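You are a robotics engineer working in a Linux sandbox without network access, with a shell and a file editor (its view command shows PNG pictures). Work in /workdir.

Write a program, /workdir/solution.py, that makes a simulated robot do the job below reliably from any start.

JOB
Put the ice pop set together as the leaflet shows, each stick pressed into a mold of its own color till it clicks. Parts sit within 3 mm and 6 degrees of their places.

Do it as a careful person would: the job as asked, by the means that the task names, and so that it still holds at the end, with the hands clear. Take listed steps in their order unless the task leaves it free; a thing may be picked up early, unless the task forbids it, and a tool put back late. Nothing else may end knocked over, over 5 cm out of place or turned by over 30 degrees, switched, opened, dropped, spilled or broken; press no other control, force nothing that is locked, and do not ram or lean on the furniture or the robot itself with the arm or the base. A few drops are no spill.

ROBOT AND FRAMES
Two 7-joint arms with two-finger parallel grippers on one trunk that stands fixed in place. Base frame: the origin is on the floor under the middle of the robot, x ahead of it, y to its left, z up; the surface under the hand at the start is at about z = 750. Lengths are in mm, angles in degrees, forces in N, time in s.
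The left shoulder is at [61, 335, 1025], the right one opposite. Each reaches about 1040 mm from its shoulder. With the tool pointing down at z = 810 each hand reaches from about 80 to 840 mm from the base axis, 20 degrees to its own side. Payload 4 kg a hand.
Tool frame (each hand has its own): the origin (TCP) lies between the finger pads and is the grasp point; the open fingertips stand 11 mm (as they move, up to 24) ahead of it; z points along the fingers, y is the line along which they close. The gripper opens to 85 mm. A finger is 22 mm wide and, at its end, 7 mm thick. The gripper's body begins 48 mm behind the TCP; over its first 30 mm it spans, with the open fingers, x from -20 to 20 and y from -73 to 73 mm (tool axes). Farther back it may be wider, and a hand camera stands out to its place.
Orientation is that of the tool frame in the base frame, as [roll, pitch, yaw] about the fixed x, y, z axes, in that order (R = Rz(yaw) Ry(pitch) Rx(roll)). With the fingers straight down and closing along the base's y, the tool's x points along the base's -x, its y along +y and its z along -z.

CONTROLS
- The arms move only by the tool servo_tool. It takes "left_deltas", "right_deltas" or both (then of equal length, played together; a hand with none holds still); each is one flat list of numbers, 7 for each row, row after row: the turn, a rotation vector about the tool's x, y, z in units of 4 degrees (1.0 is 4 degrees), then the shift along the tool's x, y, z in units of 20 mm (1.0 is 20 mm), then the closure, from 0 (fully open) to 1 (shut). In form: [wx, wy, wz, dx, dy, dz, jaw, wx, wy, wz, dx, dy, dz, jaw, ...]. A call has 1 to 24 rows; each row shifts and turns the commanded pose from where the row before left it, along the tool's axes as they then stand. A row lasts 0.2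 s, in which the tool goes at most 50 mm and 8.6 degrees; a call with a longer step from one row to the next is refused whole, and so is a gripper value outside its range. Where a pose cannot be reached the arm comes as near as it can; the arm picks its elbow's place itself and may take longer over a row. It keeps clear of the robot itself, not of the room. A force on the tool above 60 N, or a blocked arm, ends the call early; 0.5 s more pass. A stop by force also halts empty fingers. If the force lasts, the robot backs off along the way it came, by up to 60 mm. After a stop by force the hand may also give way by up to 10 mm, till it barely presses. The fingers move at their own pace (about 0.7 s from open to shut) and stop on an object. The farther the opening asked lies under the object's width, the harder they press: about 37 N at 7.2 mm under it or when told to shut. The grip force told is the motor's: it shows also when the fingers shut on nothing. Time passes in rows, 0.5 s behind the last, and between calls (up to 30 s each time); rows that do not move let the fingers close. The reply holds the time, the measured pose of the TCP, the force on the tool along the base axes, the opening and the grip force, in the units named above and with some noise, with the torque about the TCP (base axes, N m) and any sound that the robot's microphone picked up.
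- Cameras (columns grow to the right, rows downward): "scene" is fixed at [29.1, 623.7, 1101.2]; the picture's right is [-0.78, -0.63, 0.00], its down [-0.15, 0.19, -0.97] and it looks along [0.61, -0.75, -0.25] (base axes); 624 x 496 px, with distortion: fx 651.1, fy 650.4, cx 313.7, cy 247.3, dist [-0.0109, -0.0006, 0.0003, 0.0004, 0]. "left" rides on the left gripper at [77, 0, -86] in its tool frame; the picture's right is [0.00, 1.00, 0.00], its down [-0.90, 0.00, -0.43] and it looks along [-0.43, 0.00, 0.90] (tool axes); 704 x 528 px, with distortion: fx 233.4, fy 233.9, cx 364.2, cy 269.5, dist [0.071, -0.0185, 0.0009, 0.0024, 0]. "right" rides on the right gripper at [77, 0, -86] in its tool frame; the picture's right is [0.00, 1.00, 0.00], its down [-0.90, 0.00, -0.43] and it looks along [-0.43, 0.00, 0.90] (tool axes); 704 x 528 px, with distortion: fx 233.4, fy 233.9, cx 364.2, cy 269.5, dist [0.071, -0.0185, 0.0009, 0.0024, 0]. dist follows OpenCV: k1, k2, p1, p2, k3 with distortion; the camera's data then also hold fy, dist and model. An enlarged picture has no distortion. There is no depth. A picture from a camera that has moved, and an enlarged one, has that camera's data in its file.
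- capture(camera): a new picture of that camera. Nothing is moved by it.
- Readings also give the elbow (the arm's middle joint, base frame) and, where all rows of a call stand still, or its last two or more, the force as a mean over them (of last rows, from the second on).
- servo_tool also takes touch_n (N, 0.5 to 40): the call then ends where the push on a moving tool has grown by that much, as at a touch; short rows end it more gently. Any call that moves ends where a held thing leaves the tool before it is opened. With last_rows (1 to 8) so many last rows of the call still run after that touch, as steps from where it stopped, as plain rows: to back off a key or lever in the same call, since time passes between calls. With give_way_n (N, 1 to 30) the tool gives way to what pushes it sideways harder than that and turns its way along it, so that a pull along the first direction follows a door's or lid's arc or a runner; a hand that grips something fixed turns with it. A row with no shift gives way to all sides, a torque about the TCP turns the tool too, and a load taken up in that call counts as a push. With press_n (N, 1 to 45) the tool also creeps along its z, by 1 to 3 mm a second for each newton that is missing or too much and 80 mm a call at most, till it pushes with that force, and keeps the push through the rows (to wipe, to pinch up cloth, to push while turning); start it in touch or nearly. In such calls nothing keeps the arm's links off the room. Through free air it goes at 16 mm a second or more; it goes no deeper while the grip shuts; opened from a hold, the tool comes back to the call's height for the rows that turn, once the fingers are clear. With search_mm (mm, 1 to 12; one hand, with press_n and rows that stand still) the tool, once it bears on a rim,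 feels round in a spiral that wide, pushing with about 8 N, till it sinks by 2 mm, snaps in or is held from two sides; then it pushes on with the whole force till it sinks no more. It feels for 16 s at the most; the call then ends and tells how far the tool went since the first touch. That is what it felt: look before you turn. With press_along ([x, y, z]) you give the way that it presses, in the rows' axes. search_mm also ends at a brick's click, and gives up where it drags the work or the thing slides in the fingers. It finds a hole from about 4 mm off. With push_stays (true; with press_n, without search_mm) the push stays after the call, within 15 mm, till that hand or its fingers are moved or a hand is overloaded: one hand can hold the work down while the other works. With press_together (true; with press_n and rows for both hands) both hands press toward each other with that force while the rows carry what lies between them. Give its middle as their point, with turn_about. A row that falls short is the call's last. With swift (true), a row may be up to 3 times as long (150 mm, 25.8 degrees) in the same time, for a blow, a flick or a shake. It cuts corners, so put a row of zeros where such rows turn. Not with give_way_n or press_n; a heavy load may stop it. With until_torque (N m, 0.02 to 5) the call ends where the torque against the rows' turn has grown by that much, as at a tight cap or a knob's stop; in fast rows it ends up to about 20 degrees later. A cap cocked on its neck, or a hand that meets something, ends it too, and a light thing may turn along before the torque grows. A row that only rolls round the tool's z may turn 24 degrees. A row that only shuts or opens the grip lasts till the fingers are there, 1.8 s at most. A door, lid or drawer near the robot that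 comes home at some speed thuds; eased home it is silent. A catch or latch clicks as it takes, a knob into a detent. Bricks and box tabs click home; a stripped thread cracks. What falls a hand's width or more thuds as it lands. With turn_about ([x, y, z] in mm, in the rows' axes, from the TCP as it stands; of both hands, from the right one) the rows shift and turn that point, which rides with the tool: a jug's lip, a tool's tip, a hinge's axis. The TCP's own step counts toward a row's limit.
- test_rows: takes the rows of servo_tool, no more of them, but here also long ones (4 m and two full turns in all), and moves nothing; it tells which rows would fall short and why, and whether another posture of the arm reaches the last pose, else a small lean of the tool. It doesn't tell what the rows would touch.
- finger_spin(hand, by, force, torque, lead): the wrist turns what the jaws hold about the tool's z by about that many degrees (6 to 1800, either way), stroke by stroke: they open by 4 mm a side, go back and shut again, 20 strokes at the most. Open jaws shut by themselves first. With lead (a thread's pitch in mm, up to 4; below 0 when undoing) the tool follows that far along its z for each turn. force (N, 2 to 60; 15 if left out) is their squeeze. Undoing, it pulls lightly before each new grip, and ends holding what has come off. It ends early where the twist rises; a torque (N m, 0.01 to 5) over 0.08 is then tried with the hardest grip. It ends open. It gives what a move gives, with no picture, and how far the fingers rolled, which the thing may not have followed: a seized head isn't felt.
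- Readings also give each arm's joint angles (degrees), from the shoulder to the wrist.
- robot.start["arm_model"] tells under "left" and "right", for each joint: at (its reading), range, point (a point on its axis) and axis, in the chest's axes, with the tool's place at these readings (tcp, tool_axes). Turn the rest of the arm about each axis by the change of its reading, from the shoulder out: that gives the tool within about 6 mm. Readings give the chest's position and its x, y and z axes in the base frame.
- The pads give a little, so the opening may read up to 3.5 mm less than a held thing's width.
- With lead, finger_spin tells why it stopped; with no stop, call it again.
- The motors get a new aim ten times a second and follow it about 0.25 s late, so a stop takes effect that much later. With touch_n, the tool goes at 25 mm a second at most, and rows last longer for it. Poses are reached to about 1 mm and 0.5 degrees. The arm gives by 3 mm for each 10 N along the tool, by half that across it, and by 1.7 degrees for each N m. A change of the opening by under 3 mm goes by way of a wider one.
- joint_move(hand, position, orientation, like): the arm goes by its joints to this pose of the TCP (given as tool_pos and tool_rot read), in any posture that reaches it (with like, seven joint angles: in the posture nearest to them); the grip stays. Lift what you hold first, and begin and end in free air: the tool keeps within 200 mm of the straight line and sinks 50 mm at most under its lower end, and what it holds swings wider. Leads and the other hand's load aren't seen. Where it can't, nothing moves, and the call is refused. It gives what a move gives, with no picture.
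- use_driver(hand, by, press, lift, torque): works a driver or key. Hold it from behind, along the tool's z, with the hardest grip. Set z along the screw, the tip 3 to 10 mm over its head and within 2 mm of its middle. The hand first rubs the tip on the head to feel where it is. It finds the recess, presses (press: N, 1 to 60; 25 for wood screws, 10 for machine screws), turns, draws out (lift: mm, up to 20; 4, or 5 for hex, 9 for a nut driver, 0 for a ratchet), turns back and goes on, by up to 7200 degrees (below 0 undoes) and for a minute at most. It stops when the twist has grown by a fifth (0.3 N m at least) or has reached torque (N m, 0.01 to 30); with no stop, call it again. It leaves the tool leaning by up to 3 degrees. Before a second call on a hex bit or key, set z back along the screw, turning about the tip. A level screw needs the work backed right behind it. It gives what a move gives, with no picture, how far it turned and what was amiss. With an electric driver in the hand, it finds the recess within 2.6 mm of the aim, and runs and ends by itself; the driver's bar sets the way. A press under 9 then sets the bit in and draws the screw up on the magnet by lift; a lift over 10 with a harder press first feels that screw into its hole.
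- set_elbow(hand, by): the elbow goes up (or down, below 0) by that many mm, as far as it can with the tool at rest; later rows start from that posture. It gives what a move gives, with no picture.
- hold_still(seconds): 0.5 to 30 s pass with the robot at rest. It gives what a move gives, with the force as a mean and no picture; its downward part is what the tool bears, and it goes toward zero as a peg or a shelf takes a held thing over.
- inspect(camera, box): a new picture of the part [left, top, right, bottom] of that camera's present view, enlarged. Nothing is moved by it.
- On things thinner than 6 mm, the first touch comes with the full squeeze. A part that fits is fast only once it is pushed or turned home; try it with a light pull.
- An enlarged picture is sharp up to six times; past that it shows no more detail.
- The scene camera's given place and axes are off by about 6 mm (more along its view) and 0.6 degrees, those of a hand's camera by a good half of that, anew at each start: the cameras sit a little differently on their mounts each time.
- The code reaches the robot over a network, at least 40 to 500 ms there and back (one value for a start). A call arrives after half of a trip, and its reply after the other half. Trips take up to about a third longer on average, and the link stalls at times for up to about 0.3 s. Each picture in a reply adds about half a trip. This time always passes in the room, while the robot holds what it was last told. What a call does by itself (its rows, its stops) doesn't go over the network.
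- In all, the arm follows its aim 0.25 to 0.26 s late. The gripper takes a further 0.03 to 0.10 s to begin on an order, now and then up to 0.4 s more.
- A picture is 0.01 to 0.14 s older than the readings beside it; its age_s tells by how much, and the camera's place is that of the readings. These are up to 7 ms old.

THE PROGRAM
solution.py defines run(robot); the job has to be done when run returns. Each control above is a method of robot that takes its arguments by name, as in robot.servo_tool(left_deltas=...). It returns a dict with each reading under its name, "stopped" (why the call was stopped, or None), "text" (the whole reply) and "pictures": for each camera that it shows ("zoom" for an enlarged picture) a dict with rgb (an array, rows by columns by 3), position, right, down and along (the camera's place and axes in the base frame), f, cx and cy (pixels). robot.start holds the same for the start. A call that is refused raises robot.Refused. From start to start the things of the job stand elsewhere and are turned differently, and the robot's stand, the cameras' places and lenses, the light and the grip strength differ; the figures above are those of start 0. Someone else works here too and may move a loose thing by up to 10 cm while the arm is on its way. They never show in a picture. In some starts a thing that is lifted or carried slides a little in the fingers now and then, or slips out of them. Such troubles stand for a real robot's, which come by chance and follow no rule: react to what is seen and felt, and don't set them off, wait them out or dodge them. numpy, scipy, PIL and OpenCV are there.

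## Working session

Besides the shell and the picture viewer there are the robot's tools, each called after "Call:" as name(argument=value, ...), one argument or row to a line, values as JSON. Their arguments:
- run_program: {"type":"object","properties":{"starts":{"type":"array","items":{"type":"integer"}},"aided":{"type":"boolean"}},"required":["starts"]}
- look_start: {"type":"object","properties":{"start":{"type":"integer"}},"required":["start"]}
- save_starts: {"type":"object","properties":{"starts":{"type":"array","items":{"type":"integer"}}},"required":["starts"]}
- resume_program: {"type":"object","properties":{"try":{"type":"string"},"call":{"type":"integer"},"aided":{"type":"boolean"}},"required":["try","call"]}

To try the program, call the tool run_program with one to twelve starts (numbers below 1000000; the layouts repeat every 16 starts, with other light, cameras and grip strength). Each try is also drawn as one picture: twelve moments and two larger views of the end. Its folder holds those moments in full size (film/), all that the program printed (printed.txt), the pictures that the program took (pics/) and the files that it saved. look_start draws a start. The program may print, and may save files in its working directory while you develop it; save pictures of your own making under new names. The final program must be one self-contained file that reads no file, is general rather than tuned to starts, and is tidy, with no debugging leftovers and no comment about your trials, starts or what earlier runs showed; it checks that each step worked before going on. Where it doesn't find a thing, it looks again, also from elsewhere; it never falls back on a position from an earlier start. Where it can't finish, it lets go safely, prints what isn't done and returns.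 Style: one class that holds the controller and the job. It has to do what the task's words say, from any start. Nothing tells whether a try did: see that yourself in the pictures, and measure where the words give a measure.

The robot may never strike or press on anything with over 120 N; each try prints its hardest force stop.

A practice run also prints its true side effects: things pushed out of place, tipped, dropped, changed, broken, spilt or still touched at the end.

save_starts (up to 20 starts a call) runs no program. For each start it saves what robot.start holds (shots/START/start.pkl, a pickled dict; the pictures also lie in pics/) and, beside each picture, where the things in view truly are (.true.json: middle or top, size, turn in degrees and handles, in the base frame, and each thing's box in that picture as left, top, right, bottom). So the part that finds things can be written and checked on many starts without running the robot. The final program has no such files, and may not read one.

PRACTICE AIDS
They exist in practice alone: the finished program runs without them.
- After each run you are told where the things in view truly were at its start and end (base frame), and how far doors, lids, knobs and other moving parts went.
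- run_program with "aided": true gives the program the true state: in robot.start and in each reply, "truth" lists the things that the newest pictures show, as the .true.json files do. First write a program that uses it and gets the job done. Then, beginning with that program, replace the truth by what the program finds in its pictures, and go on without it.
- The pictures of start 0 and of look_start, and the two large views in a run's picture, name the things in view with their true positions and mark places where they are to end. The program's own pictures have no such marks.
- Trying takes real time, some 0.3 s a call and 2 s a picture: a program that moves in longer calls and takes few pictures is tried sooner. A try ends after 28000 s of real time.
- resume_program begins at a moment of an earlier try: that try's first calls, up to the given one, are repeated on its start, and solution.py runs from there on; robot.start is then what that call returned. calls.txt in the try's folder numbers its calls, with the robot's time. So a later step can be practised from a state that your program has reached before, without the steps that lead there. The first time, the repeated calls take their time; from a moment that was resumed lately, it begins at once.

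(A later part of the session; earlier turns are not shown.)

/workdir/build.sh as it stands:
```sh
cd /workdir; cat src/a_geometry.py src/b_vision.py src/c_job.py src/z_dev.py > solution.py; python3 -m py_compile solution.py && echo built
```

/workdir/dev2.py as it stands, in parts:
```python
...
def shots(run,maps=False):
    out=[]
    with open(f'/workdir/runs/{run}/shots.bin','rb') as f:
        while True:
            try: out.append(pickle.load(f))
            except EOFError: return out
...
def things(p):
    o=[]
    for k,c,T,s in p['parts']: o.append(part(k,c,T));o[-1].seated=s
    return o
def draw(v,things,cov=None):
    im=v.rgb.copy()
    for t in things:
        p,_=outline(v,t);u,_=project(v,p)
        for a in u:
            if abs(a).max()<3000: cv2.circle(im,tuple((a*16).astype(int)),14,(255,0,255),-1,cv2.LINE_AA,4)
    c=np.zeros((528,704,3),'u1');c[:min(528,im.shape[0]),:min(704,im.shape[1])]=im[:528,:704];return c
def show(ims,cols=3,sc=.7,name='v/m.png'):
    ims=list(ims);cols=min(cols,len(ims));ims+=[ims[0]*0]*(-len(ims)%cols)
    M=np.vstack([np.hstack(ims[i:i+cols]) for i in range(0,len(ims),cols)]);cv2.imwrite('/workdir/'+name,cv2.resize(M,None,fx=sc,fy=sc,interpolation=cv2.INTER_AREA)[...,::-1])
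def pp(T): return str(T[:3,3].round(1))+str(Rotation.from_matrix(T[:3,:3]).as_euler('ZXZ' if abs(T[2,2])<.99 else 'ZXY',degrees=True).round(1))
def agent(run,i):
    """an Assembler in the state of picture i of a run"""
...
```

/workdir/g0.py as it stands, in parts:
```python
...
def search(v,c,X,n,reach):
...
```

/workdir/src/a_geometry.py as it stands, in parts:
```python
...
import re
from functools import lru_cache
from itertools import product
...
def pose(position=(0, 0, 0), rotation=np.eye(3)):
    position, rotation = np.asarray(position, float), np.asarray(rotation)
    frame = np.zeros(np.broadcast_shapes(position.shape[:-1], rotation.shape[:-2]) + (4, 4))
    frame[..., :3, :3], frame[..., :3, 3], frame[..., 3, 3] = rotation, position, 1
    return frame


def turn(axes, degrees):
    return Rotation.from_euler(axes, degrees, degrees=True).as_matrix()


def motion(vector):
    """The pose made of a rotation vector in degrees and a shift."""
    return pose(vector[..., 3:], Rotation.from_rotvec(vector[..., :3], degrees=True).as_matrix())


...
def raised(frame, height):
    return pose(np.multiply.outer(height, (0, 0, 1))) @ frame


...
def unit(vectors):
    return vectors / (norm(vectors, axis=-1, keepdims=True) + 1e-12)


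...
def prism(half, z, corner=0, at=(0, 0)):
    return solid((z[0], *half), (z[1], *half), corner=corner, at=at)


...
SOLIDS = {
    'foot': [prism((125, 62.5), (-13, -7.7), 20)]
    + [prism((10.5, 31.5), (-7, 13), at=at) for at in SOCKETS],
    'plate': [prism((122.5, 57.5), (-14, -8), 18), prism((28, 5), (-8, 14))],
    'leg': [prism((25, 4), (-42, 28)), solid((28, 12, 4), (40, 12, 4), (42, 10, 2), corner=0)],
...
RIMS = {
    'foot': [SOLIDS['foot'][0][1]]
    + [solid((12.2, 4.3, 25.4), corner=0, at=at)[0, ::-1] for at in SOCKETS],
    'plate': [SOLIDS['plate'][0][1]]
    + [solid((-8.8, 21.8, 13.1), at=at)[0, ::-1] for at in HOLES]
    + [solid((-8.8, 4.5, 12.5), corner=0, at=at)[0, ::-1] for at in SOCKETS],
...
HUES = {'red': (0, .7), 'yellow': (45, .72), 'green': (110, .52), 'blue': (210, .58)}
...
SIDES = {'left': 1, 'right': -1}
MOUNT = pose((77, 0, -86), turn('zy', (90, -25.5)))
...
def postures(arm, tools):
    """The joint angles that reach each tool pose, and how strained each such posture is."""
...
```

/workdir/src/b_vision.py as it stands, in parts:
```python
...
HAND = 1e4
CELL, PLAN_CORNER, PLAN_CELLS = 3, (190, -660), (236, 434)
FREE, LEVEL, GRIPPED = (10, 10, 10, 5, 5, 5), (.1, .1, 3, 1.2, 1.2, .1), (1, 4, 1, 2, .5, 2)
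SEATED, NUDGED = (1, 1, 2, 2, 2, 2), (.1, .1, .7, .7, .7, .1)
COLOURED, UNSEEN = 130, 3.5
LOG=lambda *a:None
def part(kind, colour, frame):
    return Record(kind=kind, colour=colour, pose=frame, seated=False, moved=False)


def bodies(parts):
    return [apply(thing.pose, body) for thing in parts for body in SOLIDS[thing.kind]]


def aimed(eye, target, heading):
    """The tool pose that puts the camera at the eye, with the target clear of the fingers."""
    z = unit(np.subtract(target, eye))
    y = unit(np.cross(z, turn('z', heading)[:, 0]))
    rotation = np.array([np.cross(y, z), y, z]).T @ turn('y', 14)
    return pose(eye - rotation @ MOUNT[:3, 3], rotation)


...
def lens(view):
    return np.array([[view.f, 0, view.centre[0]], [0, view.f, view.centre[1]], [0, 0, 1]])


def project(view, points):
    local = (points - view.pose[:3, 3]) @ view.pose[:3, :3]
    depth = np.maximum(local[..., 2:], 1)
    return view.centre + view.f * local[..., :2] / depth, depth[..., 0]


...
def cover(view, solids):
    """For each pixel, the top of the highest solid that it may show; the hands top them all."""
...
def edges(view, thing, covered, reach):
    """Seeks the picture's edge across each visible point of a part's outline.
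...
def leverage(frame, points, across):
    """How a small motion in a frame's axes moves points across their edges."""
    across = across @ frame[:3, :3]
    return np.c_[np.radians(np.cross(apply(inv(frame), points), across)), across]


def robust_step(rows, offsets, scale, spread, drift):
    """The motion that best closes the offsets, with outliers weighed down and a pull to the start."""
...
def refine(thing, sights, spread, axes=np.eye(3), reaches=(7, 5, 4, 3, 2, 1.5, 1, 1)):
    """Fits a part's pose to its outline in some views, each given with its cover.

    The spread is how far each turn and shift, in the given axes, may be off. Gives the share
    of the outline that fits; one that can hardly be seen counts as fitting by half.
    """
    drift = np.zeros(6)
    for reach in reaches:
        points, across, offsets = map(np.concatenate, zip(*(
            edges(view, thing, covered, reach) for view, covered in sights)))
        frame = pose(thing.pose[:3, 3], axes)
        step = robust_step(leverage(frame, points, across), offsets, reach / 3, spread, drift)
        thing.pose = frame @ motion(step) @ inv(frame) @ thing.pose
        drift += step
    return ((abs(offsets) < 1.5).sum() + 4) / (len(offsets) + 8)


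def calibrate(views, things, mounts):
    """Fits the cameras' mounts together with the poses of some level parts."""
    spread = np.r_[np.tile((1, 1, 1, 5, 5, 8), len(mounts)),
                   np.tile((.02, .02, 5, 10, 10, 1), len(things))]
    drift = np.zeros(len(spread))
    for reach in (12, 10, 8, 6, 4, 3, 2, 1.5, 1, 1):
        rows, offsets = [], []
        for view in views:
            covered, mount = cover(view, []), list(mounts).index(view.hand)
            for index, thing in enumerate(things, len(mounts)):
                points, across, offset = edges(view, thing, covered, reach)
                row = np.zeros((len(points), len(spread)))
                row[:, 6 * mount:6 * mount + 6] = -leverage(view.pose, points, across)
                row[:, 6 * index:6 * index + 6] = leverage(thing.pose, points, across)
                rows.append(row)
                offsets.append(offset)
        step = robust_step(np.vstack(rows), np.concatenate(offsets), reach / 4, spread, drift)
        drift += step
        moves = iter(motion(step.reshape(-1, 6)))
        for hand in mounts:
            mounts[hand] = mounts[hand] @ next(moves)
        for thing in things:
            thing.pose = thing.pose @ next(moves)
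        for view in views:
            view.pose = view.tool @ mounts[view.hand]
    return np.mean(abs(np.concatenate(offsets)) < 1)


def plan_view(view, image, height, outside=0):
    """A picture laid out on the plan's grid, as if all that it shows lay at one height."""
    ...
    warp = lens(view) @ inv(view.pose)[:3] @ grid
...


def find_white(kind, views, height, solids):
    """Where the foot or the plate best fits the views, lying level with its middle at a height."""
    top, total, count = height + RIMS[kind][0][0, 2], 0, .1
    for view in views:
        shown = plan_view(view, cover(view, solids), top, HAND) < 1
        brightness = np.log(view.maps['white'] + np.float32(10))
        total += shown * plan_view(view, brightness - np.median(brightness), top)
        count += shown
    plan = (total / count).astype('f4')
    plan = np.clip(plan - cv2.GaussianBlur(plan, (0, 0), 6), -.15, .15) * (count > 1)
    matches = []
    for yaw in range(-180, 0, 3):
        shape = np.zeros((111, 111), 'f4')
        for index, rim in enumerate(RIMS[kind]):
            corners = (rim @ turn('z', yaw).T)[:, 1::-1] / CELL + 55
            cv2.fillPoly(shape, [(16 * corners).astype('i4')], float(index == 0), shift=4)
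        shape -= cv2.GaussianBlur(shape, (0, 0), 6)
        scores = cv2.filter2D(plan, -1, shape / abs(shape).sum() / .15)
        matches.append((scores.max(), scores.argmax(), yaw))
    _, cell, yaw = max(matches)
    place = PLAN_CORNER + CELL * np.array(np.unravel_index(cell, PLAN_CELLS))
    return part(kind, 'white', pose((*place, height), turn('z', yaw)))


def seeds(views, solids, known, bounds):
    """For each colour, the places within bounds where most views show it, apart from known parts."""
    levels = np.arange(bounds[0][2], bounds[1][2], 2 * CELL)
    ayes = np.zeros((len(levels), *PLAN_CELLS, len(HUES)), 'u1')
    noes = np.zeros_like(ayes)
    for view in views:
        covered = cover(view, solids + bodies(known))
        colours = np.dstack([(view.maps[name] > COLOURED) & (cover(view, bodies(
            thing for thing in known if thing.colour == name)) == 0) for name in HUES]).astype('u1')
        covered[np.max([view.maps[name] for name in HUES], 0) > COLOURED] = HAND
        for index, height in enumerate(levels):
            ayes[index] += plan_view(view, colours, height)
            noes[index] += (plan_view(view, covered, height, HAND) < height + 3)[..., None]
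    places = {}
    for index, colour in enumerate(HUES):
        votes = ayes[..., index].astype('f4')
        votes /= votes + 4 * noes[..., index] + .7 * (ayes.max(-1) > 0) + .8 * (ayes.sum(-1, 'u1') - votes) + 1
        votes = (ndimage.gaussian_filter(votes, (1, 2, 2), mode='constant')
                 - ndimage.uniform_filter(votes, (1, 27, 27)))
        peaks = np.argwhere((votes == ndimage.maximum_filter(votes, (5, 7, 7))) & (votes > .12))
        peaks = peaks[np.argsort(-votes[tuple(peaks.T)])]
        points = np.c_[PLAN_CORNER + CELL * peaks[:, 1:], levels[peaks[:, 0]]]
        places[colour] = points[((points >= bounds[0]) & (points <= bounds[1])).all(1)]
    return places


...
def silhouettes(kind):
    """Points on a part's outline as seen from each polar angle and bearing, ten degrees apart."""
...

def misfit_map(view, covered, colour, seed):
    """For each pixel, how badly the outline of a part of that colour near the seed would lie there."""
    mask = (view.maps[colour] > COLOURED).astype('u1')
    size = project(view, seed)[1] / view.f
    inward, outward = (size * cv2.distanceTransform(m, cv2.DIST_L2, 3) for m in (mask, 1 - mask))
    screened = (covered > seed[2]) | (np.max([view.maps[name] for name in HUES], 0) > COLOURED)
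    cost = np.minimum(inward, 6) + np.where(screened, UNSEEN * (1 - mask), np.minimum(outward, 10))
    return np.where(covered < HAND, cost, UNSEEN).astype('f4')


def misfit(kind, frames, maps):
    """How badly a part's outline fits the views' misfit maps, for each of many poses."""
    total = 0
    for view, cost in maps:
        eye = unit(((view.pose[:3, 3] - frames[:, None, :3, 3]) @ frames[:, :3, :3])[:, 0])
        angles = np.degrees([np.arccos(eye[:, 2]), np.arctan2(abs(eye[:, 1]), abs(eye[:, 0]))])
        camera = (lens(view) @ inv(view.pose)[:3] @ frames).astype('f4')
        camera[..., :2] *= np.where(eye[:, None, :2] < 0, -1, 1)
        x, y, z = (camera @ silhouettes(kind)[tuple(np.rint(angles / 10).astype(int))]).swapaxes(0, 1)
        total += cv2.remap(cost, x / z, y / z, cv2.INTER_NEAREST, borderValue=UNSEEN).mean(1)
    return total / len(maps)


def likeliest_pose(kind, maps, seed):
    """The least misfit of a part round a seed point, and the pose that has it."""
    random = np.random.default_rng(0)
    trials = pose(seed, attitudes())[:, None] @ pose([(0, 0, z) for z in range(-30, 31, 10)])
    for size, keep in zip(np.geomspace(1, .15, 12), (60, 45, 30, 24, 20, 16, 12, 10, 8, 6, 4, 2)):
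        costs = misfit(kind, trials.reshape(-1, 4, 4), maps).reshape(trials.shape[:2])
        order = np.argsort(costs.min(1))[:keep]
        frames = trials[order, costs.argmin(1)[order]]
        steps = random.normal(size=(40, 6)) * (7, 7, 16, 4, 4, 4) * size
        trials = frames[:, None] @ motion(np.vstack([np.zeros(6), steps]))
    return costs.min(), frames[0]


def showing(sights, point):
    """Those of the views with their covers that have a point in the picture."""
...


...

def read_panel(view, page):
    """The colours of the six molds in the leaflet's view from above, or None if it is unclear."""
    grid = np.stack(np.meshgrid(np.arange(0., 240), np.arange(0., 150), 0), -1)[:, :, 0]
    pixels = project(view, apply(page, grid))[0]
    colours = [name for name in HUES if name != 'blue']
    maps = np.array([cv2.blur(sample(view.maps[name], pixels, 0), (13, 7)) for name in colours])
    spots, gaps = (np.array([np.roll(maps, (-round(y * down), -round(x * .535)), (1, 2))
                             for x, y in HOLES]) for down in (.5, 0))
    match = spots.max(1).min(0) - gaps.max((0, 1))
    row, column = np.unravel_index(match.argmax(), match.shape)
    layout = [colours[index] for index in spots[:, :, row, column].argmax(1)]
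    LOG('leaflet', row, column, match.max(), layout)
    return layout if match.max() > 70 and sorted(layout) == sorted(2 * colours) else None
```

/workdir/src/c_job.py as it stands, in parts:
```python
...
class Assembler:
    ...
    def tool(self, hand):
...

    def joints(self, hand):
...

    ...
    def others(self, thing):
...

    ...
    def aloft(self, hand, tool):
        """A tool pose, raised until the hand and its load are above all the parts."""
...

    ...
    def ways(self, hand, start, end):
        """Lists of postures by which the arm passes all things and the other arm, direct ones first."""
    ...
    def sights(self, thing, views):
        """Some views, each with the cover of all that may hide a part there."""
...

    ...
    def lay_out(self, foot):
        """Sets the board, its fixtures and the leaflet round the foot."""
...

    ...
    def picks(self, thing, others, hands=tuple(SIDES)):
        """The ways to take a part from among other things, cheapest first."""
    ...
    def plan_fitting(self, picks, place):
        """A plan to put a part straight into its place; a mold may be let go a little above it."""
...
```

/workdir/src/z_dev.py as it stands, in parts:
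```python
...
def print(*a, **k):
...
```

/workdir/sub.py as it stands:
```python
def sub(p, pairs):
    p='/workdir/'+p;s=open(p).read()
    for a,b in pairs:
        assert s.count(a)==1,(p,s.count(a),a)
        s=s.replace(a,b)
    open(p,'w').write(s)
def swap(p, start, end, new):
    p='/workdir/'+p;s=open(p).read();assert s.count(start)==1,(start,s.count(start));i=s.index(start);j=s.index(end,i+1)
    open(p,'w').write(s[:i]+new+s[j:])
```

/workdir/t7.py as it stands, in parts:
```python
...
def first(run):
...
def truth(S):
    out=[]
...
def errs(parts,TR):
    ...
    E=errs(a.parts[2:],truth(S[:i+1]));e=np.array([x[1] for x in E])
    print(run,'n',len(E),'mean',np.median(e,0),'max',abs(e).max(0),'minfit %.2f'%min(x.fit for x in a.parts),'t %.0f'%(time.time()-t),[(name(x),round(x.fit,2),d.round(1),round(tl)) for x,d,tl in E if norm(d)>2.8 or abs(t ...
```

```bash
cd /workdir && python3 - <<'EOF'
from sub import *
swap('src/b_vision.py','def misfit_map(','def likeliest_pose(','''def misfit_map(view, covered, colour, seed):
    """For each pixel, how badly the outline of a part of that colour near the seed would lie there.

    The first layer holds if nothing hides the outline, the second is the height below which it is hidden.
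    """
    mask = (view.maps[colour] > COLOURED).astype('u1')
    size = project(view, seed)[1] / view.f
    inward, outward = (size * cv2.distanceTransform(m, cv2.DIST_L2, 3) for m in (mask, 1 - mask))
    cost = np.minimum(inward, 6) + np.minimum(outward, 10)
    screened = np.max([view.maps[name] for name in HUES], 0) > COLOURED
    hidden = np.where(mask | (outward < UNSEEN), 0, np.where(screened, HAND, covered))
    return np.dstack([np.where(covered < HAND, cost, UNSEEN), hidden]).astype('f4')


def misfit(kind, frames, maps):
    """How badly a part's outline fits the views' misfit maps, for each of many poses."""
    total = 0
    for view, layers in maps:
        eye = unit(((view.pose[:3, 3] - frames[:, None, :3, 3]) @ frames[:, :3, :3])[:, 0])
        angles = np.degrees([np.arccos(eye[:, 2]), np.arctan2(abs(eye[:, 1]), abs(eye[:, 0]))])
        camera = (np.vstack([lens(view) @ inv(view.pose)[:3], (0, 0, 1, 0)]) @ frames).astype('f4')
        camera[..., :2] *= np.where(eye[:, None, :2] < 0, -1, 1)
        points = camera @ silhouettes(kind)[tuple(np.rint(angles / 10).astype(int))]
        x, y, depth, height = points.swapaxes(0, 1)
        cost, hidden = cv2.split(cv2.remap(layers, x / depth, y / depth, cv2.INTER_NEAREST,
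                                           borderValue=(UNSEEN, 0)))
        total += np.where(height < hidden, UNSEEN, cost).mean(1)
    return total / len(maps)


''')
swap('src/b_vision.py',"    drift = np.zeros(6)\n    for reach in reaches:","def calibrate(","""    drift, spread = np.zeros(7), np.r_[spread, BLOAT]
    for reach in reaches:
        points, across, offsets = map(np.concatenate, zip(*(
            edges(view, thing, covered, reach) for view, covered in sights)))
        frame = pose(thing.pose[:3, 3], axes)
        rows = np.c_[leverage(frame, points, across), np.ones(len(points))]
        step = robust_step(rows, offsets, reach / 3, spread, drift)
        thing.pose = frame @ motion(step[:6]) @ inv(frame) @ thing.pose
        drift[:6] += step[:6]
    thing.bloat = step[6]
    return ((abs(offsets) < 1.5).sum() + 4) / (len(offsets) + 8)


""")
sub('src/b_vision.py',[("COLOURED, UNSEEN = 130, 3.5","COLOURED, UNSEEN, BLOAT = 130, 3, .5")])
sub('t7.py',[("'t %.0f'%(time.time()-t),","'t %.0f'%(time.time()-t),'bloat %.2f'%np.median([x.bloat for x in a.parts]),"),("round(x.fit,2)","'%.2f'%x.fit")])
EOF
python3 t7.py 011_start{0,1,2,5} & python3 t7.py 011_start{6,8,9} 010_start{3,7}; wait
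```

```text
011_start0 n 14 mean [0.  0.1 1.1] max [1.1 1.2 1.8] minfit 0.81 t 13 bloat -0.14 []
011_start1 n 14 mean [-0.   0.   1.1] max [0.7 1.2 1.8] minfit 0.85 t 13 bloat -0.12 []
011_start2 n 14 mean [-0.   0.   1.4] max [1.  0.6 1.9] minfit 0.84 t 19 bloat -0.02 []
011_start5 n 14 mean [ 0.3 -0.2  1. ] max [0.7 0.9 1.9] minfit 0.86 t 13 bloat -0.09 []
011_start6 n 14 mean [-0.2  0.1  1.8] max [1.1 0.8 2.5] minfit 0.84 t 13 bloat -0.05 []
011_start8 n 14 mean [-0.6 -0.1  1.8] max [1.4 0.9 2.4] minfit 0.81 t 13 bloat -0.03 []
011_start9 n 14 mean [-0.1  0.3  1.3] max [0.9 1.2 1.9] minfit 0.87 t 13 bloat -0.07 []
010_start3 n 14 mean [-0.3  0.2  1.2] max [1.2 1.4 2.3] minfit 0.87 t 13 bloat -0.07 []
010_start7 n 14 mean [0.2 0.1 0.6] max [1.2 0.6 1.1] minfit 0.91 t 20 bloat -0.08 []
```

```bash
cd /workdir && cat > t8.py <<'EOF'
# calibration experiments
import dev2
from t7 import *
R0={k:[r.copy() for r in v] for k,v in RIMS.items()}
for run in sys.argv[1:]:
    S,i=first(run);a=agent(run,i);TR=truth(S[:i+1]);P=things(S[i+1]);o=[]
    C=[view(p) for p in S[:i-12]];V=[view(p) for p in S[i-11:i+1]]
    for dz,sc in ((0,0),(-1,0),(-2,0),(0,-.5)):
        for k in RIMS:
            RIMS[k]=[r+(0,0,dz) for r in R0[k]];r=RIMS[k][0];RIMS[k][0]=r*np.r_[1+sc/r[:,:2].max(0),1]
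        M={h:next(p['mount'] for p in S[i-11:] if p['hand']==h) for h in SIDES};W=things(S[i])[:2]
        for w,z in zip(W,(775,776)): w.pose=pose((*w.pose[:2,3],z),w.pose[:3,:3])
        for v in C: v.pose=v.tool@M[v.hand]
        ag=calibrate(C,W,M)
        for v in V: v.pose=v.tool@M[v.hand]
        Q=[part(t.kind,t.colour,t.pose) for t in P[2:] if t.kind=='mold' and t.pose[2,2]>.9]
        for q in Q: refine(q,showing(a.sights(q,V),q.pose[:3,3]),FREE,reaches=(3,2,1.5,1,1))
        e=np.array([x[1] for x in errs(Q,TR)]);o.append(f'{ag:.3f} z{W[0].pose[2,3]:.1f} {np.median(e,0)}')
    print(run,' | '.join(o))
EOF
python3 t8.py 011_start{0,1,2,5} & python3 t8.py 011_start{6,8,9} 010_start7; wait
```

```text
011_start0 0.952 z774.6 [0.  0.1 1. ] | 0.953 z775.6 [0.  0.1 1. ] | 0.953 z776.5 [0.  0.1 1. ] | 0.954 z774.4 [ 0.1 -0.   0.2]
011_start1 0.953 z774.7 [ 0.  -0.   1.4] | 0.953 z775.7 [ 0.  -0.1  1.4] | 0.953 z776.7 [ 0.  -0.1  1.4] | 0.953 z774.5 [ 0.3 -0.2  0.4]
011_start2 0.955 z775.1 [ 0.  -0.1  1.1] | 0.955 z776.1 [ 0.  -0.1  1.1] | 0.955 z777.1 [ 0.1 -0.1  1.1] | 0.954 z774.7 [ 0.6 -0.4  0.2]
011_start5 0.908 z774.5 [0.2 0.4 1.3] | 0.907 z775.5 [0.2 0.4 1.3] | 0.907 z776.4 [0.2 0.4 1.2] | 0.904 z774.2 [0.1 0.3 0.5]
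011_start6 0.948 z775.3 [-0.2  0.2  1.8] | 0.947 z776.3 [-0.2  0.1  1.7] | 0.947 z777.3 [-0.1  0.1  1.7] | 0.947 z775.1 [-0.1  0.1  1.1]
011_start8 0.952 z775.6 [-0.5  0.1  1.8] | 0.951 z776.6 [-0.5  0.1  1.8] | 0.952 z777.6 [-0.5  0.1  1.8] | 0.951 z775.2 [-0.4 -0.   1. ]
011_start9 0.948 z774.7 [-0.2  0.5  1.8] | 0.948 z775.6 [-0.1  0.5  1.7] | 0.948 z776.6 [-0.2  0.4  1.7] | 0.946 z774.2 [0.2 0.2 0.7]
010_start7 0.946 z774.5 [0.7 0.3 0.5] | 0.946 z775.4 [0.7 0.2 0.4] | 0.945 z776.4 [0.7 0.2 0.4] | 0.949 z774.5 [ 0.6  0.  -0.6]
```

```bash
cd /workdir && python3 - <<'EOF'
from sub import *
sub('src/a_geometry.py',[("prism((125, 62.5), (-13, -7.7), 20)","prism((124.4, 61.9), (-13, -7.7), 20)"),("prism((122.5, 57.5), (-14, -8), 18)","prism((121.9, 56.9), (-14, -8), 18)")])
EOF
cat > t9.py <<'EOF'
import re
from t7 import *
wrap=lambda a:(a+90)%180-90
for run in sys.argv[1:]:
    S=shots(run);o=[];plan=None
    for l in open(f'runs/{run}/log.txt'):
        w=l.split();n=int(w[1][1:])
        if w[2]=='PLAN': plan=l;kind=w[4];width=re.search(r'(left|right) ([\d.]+)',l).group(2);rec=[]
        if plan and kind in('mold','stick') and 'True' in plan and (w[2] in('in','placed')):
            P=S[min(n,len(S)-1)];tool=S[n-1]['tool']
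            tgt=np.array(re.findall(r'\[([^\]]*)\]',plan)[2].split(),float)
            TR=[t for p in S[n-2:n] for t in p['truth'] if kind in t['name'] and norm(np.subtract(t['centre'],tgt)[:2])<25]
            if not TR: continue
            est=min((t for t in things(P) if t.kind==kind),key=lambda t:norm((t.pose[:3,3]-tgt)[:2]))
            ey=np.degrees(np.arctan2(est.pose[1,0],est.pose[0,0]))
            rec.append(f"{wrap(TR[-1]['yaw']+90):.0f}"+(f"/{wrap(ey+90):.0f}" if w[2]=='placed' else ''))
            if w[2]=='placed': o.append(f"{kind[0]}{width[:2]} "+'>'.join(rec))
    print(run,' | '.join(o))
EOF
python3 t9.py 011_start{0,1,2,5,6,8,9}
```

```text
011_start0 m50 1>1/0 | m50 0>0/-0 | m30 0>0/0 | m30 0>1/1 | m30 -1>0/-0 | m50 8>5/2 | s22 1>1/1 | s22 -2>-2/-1 | s22 -2>-2/-1 | s22 1>1/1 | s22 4>3/1 | s22 -1>-2/-1
011_start1 m50 0>0/0 | m50 0>0/-0 | m30 1>1/1 | m30 0>0>0/-0 | m30 0>1/0 | m30 0>0/0 | s11 0>1/0 | s22 1>0/-0 | s22 0>0/-0 | s22 3>3/2 | s22 1>1/1 | s22 0>0/-0
011_start2 m50 -1>-1/-1 | m50 0>-1/-1 | m30 -1>-1/-1 | m30 0>1/0 | m30 0>-1/-0 | m50 0>0/-1 | s22 -3>-3/-2 | s22 0>1/0 | s22 1>0/-0 | s22 -3>-2/-2 | s22 1>1/-1 | s22 -2>-2/-1
011_start5 m50 -3>-2/-1 | m50 0>0/0 | m30 5>4/2 | m30 0>1/1 | m30 1>0/-0 | m50 -2>1/1 | s22 1>0/-1 | s22 -1>0/1 | s22 1>1/1 | s22 -1>-1/0 | s22 5>5/6 | s22 -1>-1>-1/-1
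011_start6 m50 0>0/1 | m50 0>0/0 | m30 0>1/1 | m30 0>1/0 | m30 -1>-1/-1 | m30 1>1/0 | s22 -1>0/0 | s22 -1>-1/-2 | s22 -2>-2/0 | s22 -1>0/-0 | s22 0>0/1 | s22 -1>-1/-0
011_start8 m50 0>0/-1 | m50 0>-1/-1 | m30 -1>-1/-1 | m30 -1>0/-0 | m30 0>0/-0 | m50 -5>-4/-2 | s22 -2>-2/-1 | s22 -1>-1/-1 | s22 0>-1/0 | s22 -2>-2/-2 | s22 -2>-2/-1 | s22 -3>-3/-4
011_start9 m50 0>0/0 | m50 0>0/0 | m30 0>0/-0 | m30 0>0/0 | m50 -1>-1/-1 | m50 1>0/-1 | s11 0>0/-1 | s22 0>0/-1 | s22 0>0/-1 | s22 1>0/-0 | s22 -1>0/-1 | s22 1>1/1
```

```bash
cd /workdir && cat > t5.py <<'EOF'
from dev2 import *
def why(a,hand,goals,then=None):
    an,st=postures(a.arms[hand],np.reshape(goals,(-1,4,4)));c=st+abs(an-a.joints(hand)).max(-1)/50
    i=np.unravel_index(c.argmin(),c.shape);print('start',a.joints(hand),'end',an[i],c[i])
    if np.isfinite(c[i]): print(len(list(a.ways(hand,a.joints(hand),an[i]))))
a=agent('011_start4',3);a.lay_out(part('foot','white',pose((588,-70,775),turn('z',-90))));m=np.array([658,-70,775.])
for h in range(150,290,20):
    print(h,end=' ');why(a,'right',aimed(m+(-110,0,250),m,-h))
a=agent('011_start5',105);th=min(a.parts,key=lambda t:norm(t.pose[:3,3]-(656,-293,780)))
p=a.plan_fitting(a.picks(th,a.others(th)),[x for x in a.places if not x.thing and x.colour=='green'][0])
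g=th.pose@p.grasp;print(p.hand,p.cost,pp(g))
for h in (0,50,110,130,150,170,200): print(h,postures(a.arms[p.hand],raised(g,h)[None])[1].min())
print(a.aloft(p.hand,g)[2,3]-g[2,3])
EOF
python3 t5.py
```

```text
150 start [  0.8  41.8 -14.7  50.1 -11.8  87.2 125.7] end [ 17.1  49.3 -38.2  57.8  42.4  79.2 159.1] 2.675709841872651
84
170 start [  0.8  41.8 -14.7  50.1 -11.8  87.2 125.7] end [ 22.4  44.1 -13.5  59.7  17.8  70.6 153.8] 1.0084279275406596
79
190 start [  0.8  41.8 -14.7  50.1 -11.8  87.2 125.7] end [ 24.2  40.4  -0.   65.9   1.9  63.6 144.7] 0.507763822628885
93
210 start [  0.8  41.8 -14.7  50.1 -11.8  87.2 125.7] end [ 20.6  36.4  -0.   74.8  -3.4  55.2 130.3] 0.6652628318347846
86
230 start [  0.8  41.8 -14.7  50.1 -11.8  87.2 125.7] end [ 18.2  32.3  -0.   84.6  -8.2  45.6 116.5] 0.8553068919553454
86
250 start [  0.8  41.8 -14.7  50.1 -11.8  87.2 125.7] end [ 17.2  28.7  -0.   94.2 -12.4  35.5 102.7] 1.0600134819621632
85
270 start [  0.8  41.8 -14.7  50.1 -11.8  87.2 125.7] end [ 17.8  25.9  -0.  102.9 -15.   25.3  87.3] 1.2703957616067536
96
right 6.8728251751930935 [ 688.  -297.5  792.8][-98.6 166.  -91.5]
0 0.016264758987233063
50 0.4299792118710364
110 2.9952163123857107
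130 inf
150 inf
170 inf
200 inf
146.29707550305727
```

```bash
cd /workdir && cat > t5.py <<'EOF'
from dev2 import *
S=shots('011_start4');V=[view(p) for p in S]
p=find_white('plate',V,776,[]);f=find_white('foot',V,775,bodies([p]));print(pp(p.pose),pp(f.pose))
print(calibrate(V,[f,p],dict.fromkeys(SIDES,MOUNT)),pp(p.pose),pp(f.pose))
show([draw(v,[f,p]) for v in V],2,.8)
EOF
python3 t5.py
```

```text
[745. -69. 776.][-90.   0.   0.] [ 895. -153.  775.][-90.   0.   0.]
0.8184357541899442 [747.3 -69.4 775.7][-89.7   0.   -0. ] [ 896.7 -157.2  771.6][-90.1  -0.   -0. ]
```

View /workdir/v/m.png

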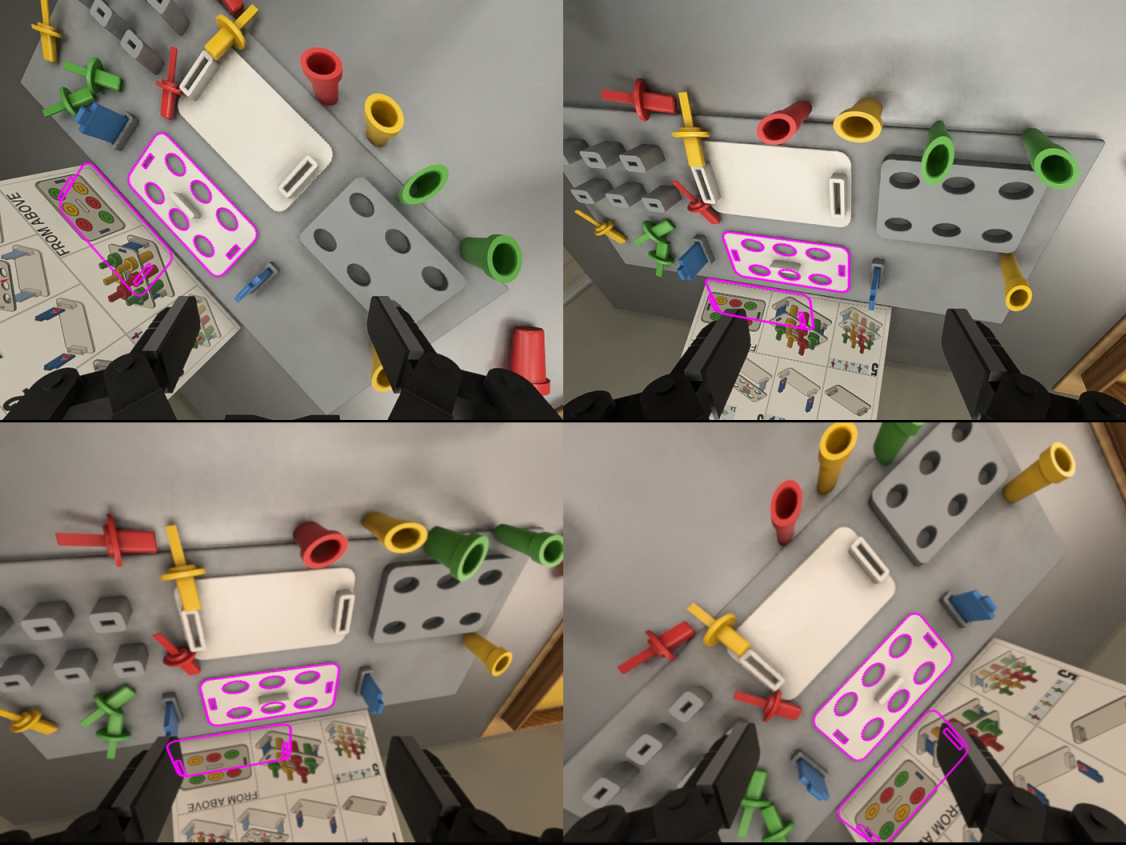

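```bash
cd /workdir && python3 - <<'EOF'
from sub import *
swap('src/b_vision.py','def find_white(','def seeds(','''def bright_patches(kind, sights, height):
    """The likeliest level poses of the foot or the plate with its middle at a height."""
    top, total, count = height + RIMS[kind][0][0, 2], 0, .1
    for view, covered in sights:
        shown = plan_view(view, covered, top, HAND) < top + 3
        brightness = np.log(view.maps['white'] + np.float32(10))
        total += shown * plan_view(view, brightness - np.median(brightness), top)
        count += shown
    plan = (total / count).astype('f4')
    plan = np.clip(plan - cv2.GaussianBlur(plan, (0, 0), 6), -.15, .15) * (count > 1)
    matches, yaws = [], range(-180, 0, 3)
    for yaw in yaws:
        shape = np.zeros((111, 111), 'f4')
        for index, rim in enumerate(RIMS[kind]):
            corners = (rim @ turn('z', yaw).T)[:, 1::-1] / CELL + 55
            cv2.fillPoly(shape, [(16 * corners).astype('i4')], float(index == 0), shift=4)
        shape -= cv2.GaussianBlur(shape, (0, 0), 6)
        matches.append(cv2.filter2D(plan, -1, shape / abs(shape).sum(), borderType=cv2.BORDER_CONSTANT))
    return [pose((*PLAN_CORNER + CELL * cell, height), turn('z', yaws[np.argmax([match[tuple(cell)] for match in matches])]))
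            for cell in peaks(reduce(np.maximum, matches), 21, 0)[:5]]


def find_white(kind, views, heights, solids):
    """The foot or the plate where its outline best fits the views, each taken by itself."""
    sights, guesses = [(view, cover(view, solids)) for view in views], []
    for height in heights:
        for frame in bright_patches(kind, sights, height):
            fits = [refine(part(kind, 'white', frame), [sight], FREE)
                    for sight in showing(sights, frame[:3, 3])[:4]]
            guesses.append((sum(fits) / max(len(fits), 3), frame))
    LOG('white', kind, [(round(float(f), 2), g[:3, 3]) for f, g in guesses])
    return part(kind, 'white', max(guesses, key=lambda guess: guess[0])[1])


''')
sub('src/b_vision.py',[
("def bright_patches(",'''def peaks(values, size, least):
    """The cells that top their surroundings, highest first."""
    cells = np.argwhere((values == ndimage.maximum_filter(values, size)) & (values > least))
    return cells[np.argsort(-values[tuple(cells.T)])]


def bright_patches('''),
("""        peaks = np.argwhere((votes == ndimage.maximum_filter(votes, (5, 7, 7))) & (votes > .12))
        peaks = peaks[np.argsort(-votes[tuple(peaks.T)])]
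        points = np.c_[PLAN_CORNER + CELL * peaks[:, 1:], levels[peaks[:, 0]]]
""","""        cells = peaks(votes, (5, 7, 7), .12)
        points = np.c_[PLAN_CORNER + CELL * cells[:, 1:], levels[cells[:, 0]]]
"""),
("""    drift, spread = np.zeros(7), np.r_[spread, BLOAT]
""","""    drift = np.zeros(6)
"""),
("""        rows = np.c_[leverage(frame, points, across), np.ones(len(points))]
        step = robust_step(rows, offsets, reach / 3, spread, drift)
        thing.pose = frame @ motion(step[:6]) @ inv(frame) @ thing.pose
        drift[:6] += step[:6]
    thing.bloat = step[6]
""","""        step = robust_step(leverage(frame, points, across), offsets, reach / 3, spread, drift)
        thing.pose = frame @ motion(step) @ inv(frame) @ thing.pose
        drift += step
"""),
("COLOURED, UNSEEN, BLOAT = 130, 3, .5","COLOURED, UNSEEN = 130, 3"),
("FREE, LEVEL, GRIPPED = (10, 10, 10, 5, 5, 5), (.1, .1, 3, 1.2, 1.2, .1), (1, 4, 1, 2, .5, 2)\nSEATED, NUDGED = (1, 1, 2, 2, 2, 2), (.1, .1, .7, .7, .7, .1)",
 "# How far a part's three turns and three shifts may be off before a fit.\nFREE, SEATED = (10, 10, 10, 5, 5, 5), (1, 1, 3, 2, 2, 2)\nLEVEL, NUDGED = (.1, .1, 3, 1.2, 1.2, .1), (.1, .1, .7, .7, .7, .1)\nHELD_FLAT, HELD_ROUND = (1, 4, 1, 2, .5, 2), (4, 4, 4, 2, .7, 2)"),
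("def read_panel(",'''def find_held(thing, sights, tool):
    """Fits a part to where the fingers had it, or to where it has slid between them."""
    spread = HELD_FLAT if thing.kind in ('leg', 'plate') else HELD_ROUND
    grip, expected = tool @ pose((0, 0, 12)), thing.pose
    fit = refine(thing, sights, spread, tool[:3, :3])
    if fit < .8:
        angles, shifts = ((-12, 0, 12), (-10, 0, 10)) if thing.kind in RIMS else (range(-90, 91, 6), range(-24, 25, 4))
        slides = np.array(list(product([0], angles, [0], shifts, [0], shifts)))
        frames = grip @ motion(slides) @ inv(grip) @ expected
        if thing.kind not in RIMS:
            maps = [(view, misfit_map(view, covered, thing.colour, expected[:3, 3])) for view, covered in sights]
            frames = frames[np.argsort(misfit(thing.kind, frames, maps) + norm(slides, axis=1) / 200)[:6]]
        for frame in frames:
            slid = part(thing.kind, thing.colour, frame)
            better = refine(slid, sights, spread, tool[:3, :3])
            if better > fit + .04:
                fit, thing.pose = better, slid.pose
    return fit


def read_panel('''),
])
sub('src/a_geometry.py',[("import lru_cache","import lru_cache, reduce")])
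sub('t7.py',[("'bloat %.2f'%np.median([x.bloat for x in a.parts]),","")])
EOF
cat > t5.py <<'EOF'
import dev2
from dev2 import *
dev2.LOG=print
for run in ('011_start4','011_start0','011_start9'):
    S=shots(run);V=[view(p) for p in S[:4]];t=time.time()
    p=find_white('plate',V,[776],[]);f=find_white('foot',V,[775],bodies([p]));print(time.time()-t)
EOF
python3 t5.py
cat > t10.py <<'EOF'
# in-hand benchmark
import re
from t7 import *
wrap=lambda a:(a+90)%180-90
for run in sys.argv[1:]:
    S=shots(run);o=[];a=agent(run,20)
    for l in open(f'runs/{run}/log.txt'):
        w=l.split();n=int(w[1][1:])
        if w[2]=='PLAN': kind=w[4];hand=re.search(r'(left|right) ',l).group(1)
        if w[2]=='in':
            a.parts=things(S[n-1]);V=[view(p) for p in S[n-2:n]];tool=next(v.tool for v in V if v.hand==hand)
            th=min((t for t in a.parts if t.kind==kind),key=lambda t:norm(t.pose[:3,3]-tool[:3,3]))
            TR=[t for p in S[n-2:n] for t in p['truth'] if kind in t['name'] and th.colour in t['name']]
            fit=find_held(th,a.sights(th,V),tool)
            t=min(TR,key=lambda t:norm(t['centre']-th.pose[:3,3]));e=th.pose[:3,3]-t['centre']
            ey=wrap(np.degrees(np.arctan2(th.pose[1,0],th.pose[0,0]))-t['yaw']) if t['tilt']<10 else 0;et=np.degrees(np.arccos(th.pose[2,2]))-t['tilt']
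            if fit<.8 or norm(e)>2 or abs(ey)>1.7 or abs(et)>2: o.append(f'#{n} {kind} {fit:.2f} {e} yaw {ey:.1f} tilt {et:.0f}')
    print(run,*o,sep='\n  ')
EOF
python3 t10.py 011_start{0,1,2,5} & python3 t10.py 011_start{6,8,9}; wait
```

```text
white plate [(0.98, array([745., -69., 776.])), (0.25, array([595., 276., 776.])), (0.54, array([748.,  -6., 776.])), (0.33, array([592., 204., 776.])), (0.56, array([ 748., -132.,  776.]))]
white foot [(0.55, array([754., -69., 775.])), (0.61, array([589., -60., 775.])), (0.27, array([598., 282., 775.])), (0.35, array([754.,  12., 775.])), (0.4, array([ 754., -150.,  775.]))]
3.2796618938446045
white plate [(0.98, array([ 697., -120.,  776.])), (0.58, array([ 697., -183.,  776.])), (0.54, array([697., -54., 776.])), (0.31, array([541., 153., 776.])), (0.26, array([541.,  87., 776.]))]
white foot [(0.53, array([ 703., -120.,  775.])), (0.98, array([ 538., -117.,  775.])), (0.37, array([703., -42., 775.])), (0.48, array([ 850., -216.,  775.])), (0.17, array([ 649., -462.,  775.]))]
3.0530123710632324
white plate [(0.98, array([754., -72., 776.])), (0.58, array([ 754., -135.,  776.])), (0.54, array([754.,  -6., 776.])), (0.3, array([598., 204., 776.])), (0.33, array([691., -72., 776.]))]
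white foot [(0.45, array([760., -72., 775.])), (0.9, array([595., -69., 775.])), (0.44, array([760.,   6., 775.])), (0.36, array([ 760., -156.,  775.])), (0.45, array([ 769., -369.,  775.]))]
3.653226375579834
011_start6
  #28 leg 0.95 [-0.5  0.6  1.7] yaw 89.4 tilt 0
  #33 leg 0.94 [-0.3 -0.6  2.7] yaw -89.7 tilt 0
  #53 mold 0.90 [ 0.1 -0.6  1.3] yaw -2.2 tilt 0
  #58 mold 0.94 [0.5 0.1 1. ] yaw -1.9 tilt 0
  #119 stick 0.79 [0.3 0.2 1.2] yaw 0.0 tilt -1
011_start8
  #28 leg 0.94 [ 0.4 -0.1  2.3] yaw 89.7 tilt -0
  #33 leg 0.97 [-0.4 -0.3  2.3] yaw 89.8 tilt 0
  #53 mold 0.96 [-0.7 -0.2  1.2] yaw -4.1 tilt -0
  #58 mold 0.95 [-0.1 -0.5  1.3] yaw -4.2 tilt 0
  #63 mold 0.97 [-0.7 -1.2  1.1] yaw -3.5 tilt 0
  #68 mold 0.97 [-0.1  0.6 -0.4] yaw 2.0 tilt -1
  #73 stick 0.94 [0.2 0.4 0.4] yaw 2.0 tilt -0
  #78 stick 0.94 [2.  0.2 0.1] yaw 0.0 tilt 0
011_start9
  #28 leg 0.98 [-0.   0.5  2.4] yaw 88.9 tilt 0
  #30 leg 0.95 [0.3 0.  2.7] yaw 89.6 tilt 1
  #35 leg 0.98 [0.3 0.3 0.7] yaw 89.7 tilt -0
  #55 mold 0.97 [-0.1 -0.3  0.3] yaw -3.1 tilt -0
  #60 mold 0.96 [-0.4  0.4 -0.2] yaw -1.9 tilt -0
  #70 mold 0.85 [-0.  -0.1 -0.6] yaw -2.3 tilt -1
  #91 stick 0.93 [-0.2 -0.1 -0.6] yaw -2.1 tilt -0
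  #96 stick 0.79 [-0.5  0.2  1.6] yaw 0.0 tilt 1
  #99 stick 0.90 [ 0.2  0.6 -0.2] yaw -1.8 tilt -0
  #104 stick 0.79 [0.  0.1 1.5] yaw 0.0 tilt 0
  #112 stick 0.76 [-0.1 -0.2 -0.1] yaw 0.0 tilt -0
  #115 stick 0.94 [-0.6  0.3  0.2] yaw -2.2 tilt 1
011_start0
  #31 leg 0.96 [-0.1 -0.4  1.7] yaw -89.8 tilt 0
  #36 leg 0.78 [ -9.6  16.1 -12.6] yaw -89.7 tilt 86
  #52 leg 0.97 [-0.3  0.6  1.5] yaw -89.7 tilt 1
  #62 mold 0.96 [-0.8 -0.1 -0.3] yaw -2.0 tilt 0
  #77 mold 0.95 [-0.2 -0.6  0.3] yaw -3.2 tilt 0
  #87 mold 0.93 [-0.   0.8  0.1] yaw -3.9 tilt 0
  #92 stick 0.95 [ 0.1  0.1 -0. ] yaw -2.0 tilt -1
  #107 stick 0.92 [-0.1  0.2  0.3] yaw -2.0 tilt 1
  #112 stick 0.90 [-0.2  0.   0.6] yaw -2.7 tilt 0
011_start1
  #28 leg 0.94 [-0.4 -0.4  2.7] yaw 89.9 tilt 0
  #33 leg 0.97 [-0.6  0.6  1.1] yaw -89.5 tilt 0
  #53 mold 0.96 [-0.5  0.4  0.9] yaw -2.7 tilt 0
  #58 mold 0.94 [0.3 0.2 2.2] yaw -1.6 tilt 1
  #60 mold 0.94 [-0.4  0.5  2.4] yaw -0.9 tilt 1
  #65 mold 0.96 [ 0.1 -0.   0.9] yaw -2.1 tilt -0
  #70 mold 0.92 [-0.1  0.3  0.7] yaw -4.5 tilt 1
  #90 stick 0.74 [-0.1  0.4  0.3] yaw -0.1 tilt 0
011_start2
  #28 leg 0.94 [-0.3 -0.1  2.2] yaw -89.9 tilt 0
  #33 leg 0.96 [-0.8 -0.   2.2] yaw -89.8 tilt -1
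  #58 mold 0.97 [-0.6  0.9  0.7] yaw -1.7 tilt 1
  #63 mold 0.91 [ 0.5  0.6 -0. ] yaw -2.2 tilt 1
  #116 stick 0.83 [-0.7 -0.4  0.6] yaw 2.6 tilt 0
011_start5
  #28 leg 0.92 [-0.7 -0.5  2. ] yaw 88.9 tilt -1
  #33 leg 0.96 [0.  0.1 1.1] yaw 89.8 tilt -0
  #43 mold 0.97 [-0.2 -0.1 -0.8] yaw 1.8 tilt 0
  #53 mold 0.97 [-0.2  1.1 -0.8] yaw -2.2 tilt 0
  #58 mold 0.97 [-0.3 -0.3 -0.4] yaw -2.2 tilt 0
  #68 mold 0.97 [ 0.4  0.7 -0.3] yaw 3.6 tilt 1
  #78 stick 0.95 [1.3 0.2 0.2] yaw 2.0 tilt 0
  #124 stick 0.66 [ 0.6 -0.5  0.4] yaw 1.4 tilt -1
  #129 stick 0.52 [ 0.1 -0.   3.5] yaw 0.0 tilt 21
  #131 stick 0.47 [-15.4   2.5  53.3] yaw 0.0 tilt -110
  #133 stick 0.36 [-19.4  -1.6  46.2] yaw 0.0 tilt -83
  #135 stick 0.40 [-9.6 23.2 56.3] yaw 0.0 tilt -77
```

```bash
cd /workdir && python3 - <<'EOF'
from dev2 import *
S=shots('011_start5');T=shots('011_start8')
show([draw(view(p),things(p)) for p in (S[126],S[127],S[128],T[75],T[76],T[77])])
EOF
```

```text
(no output)
```

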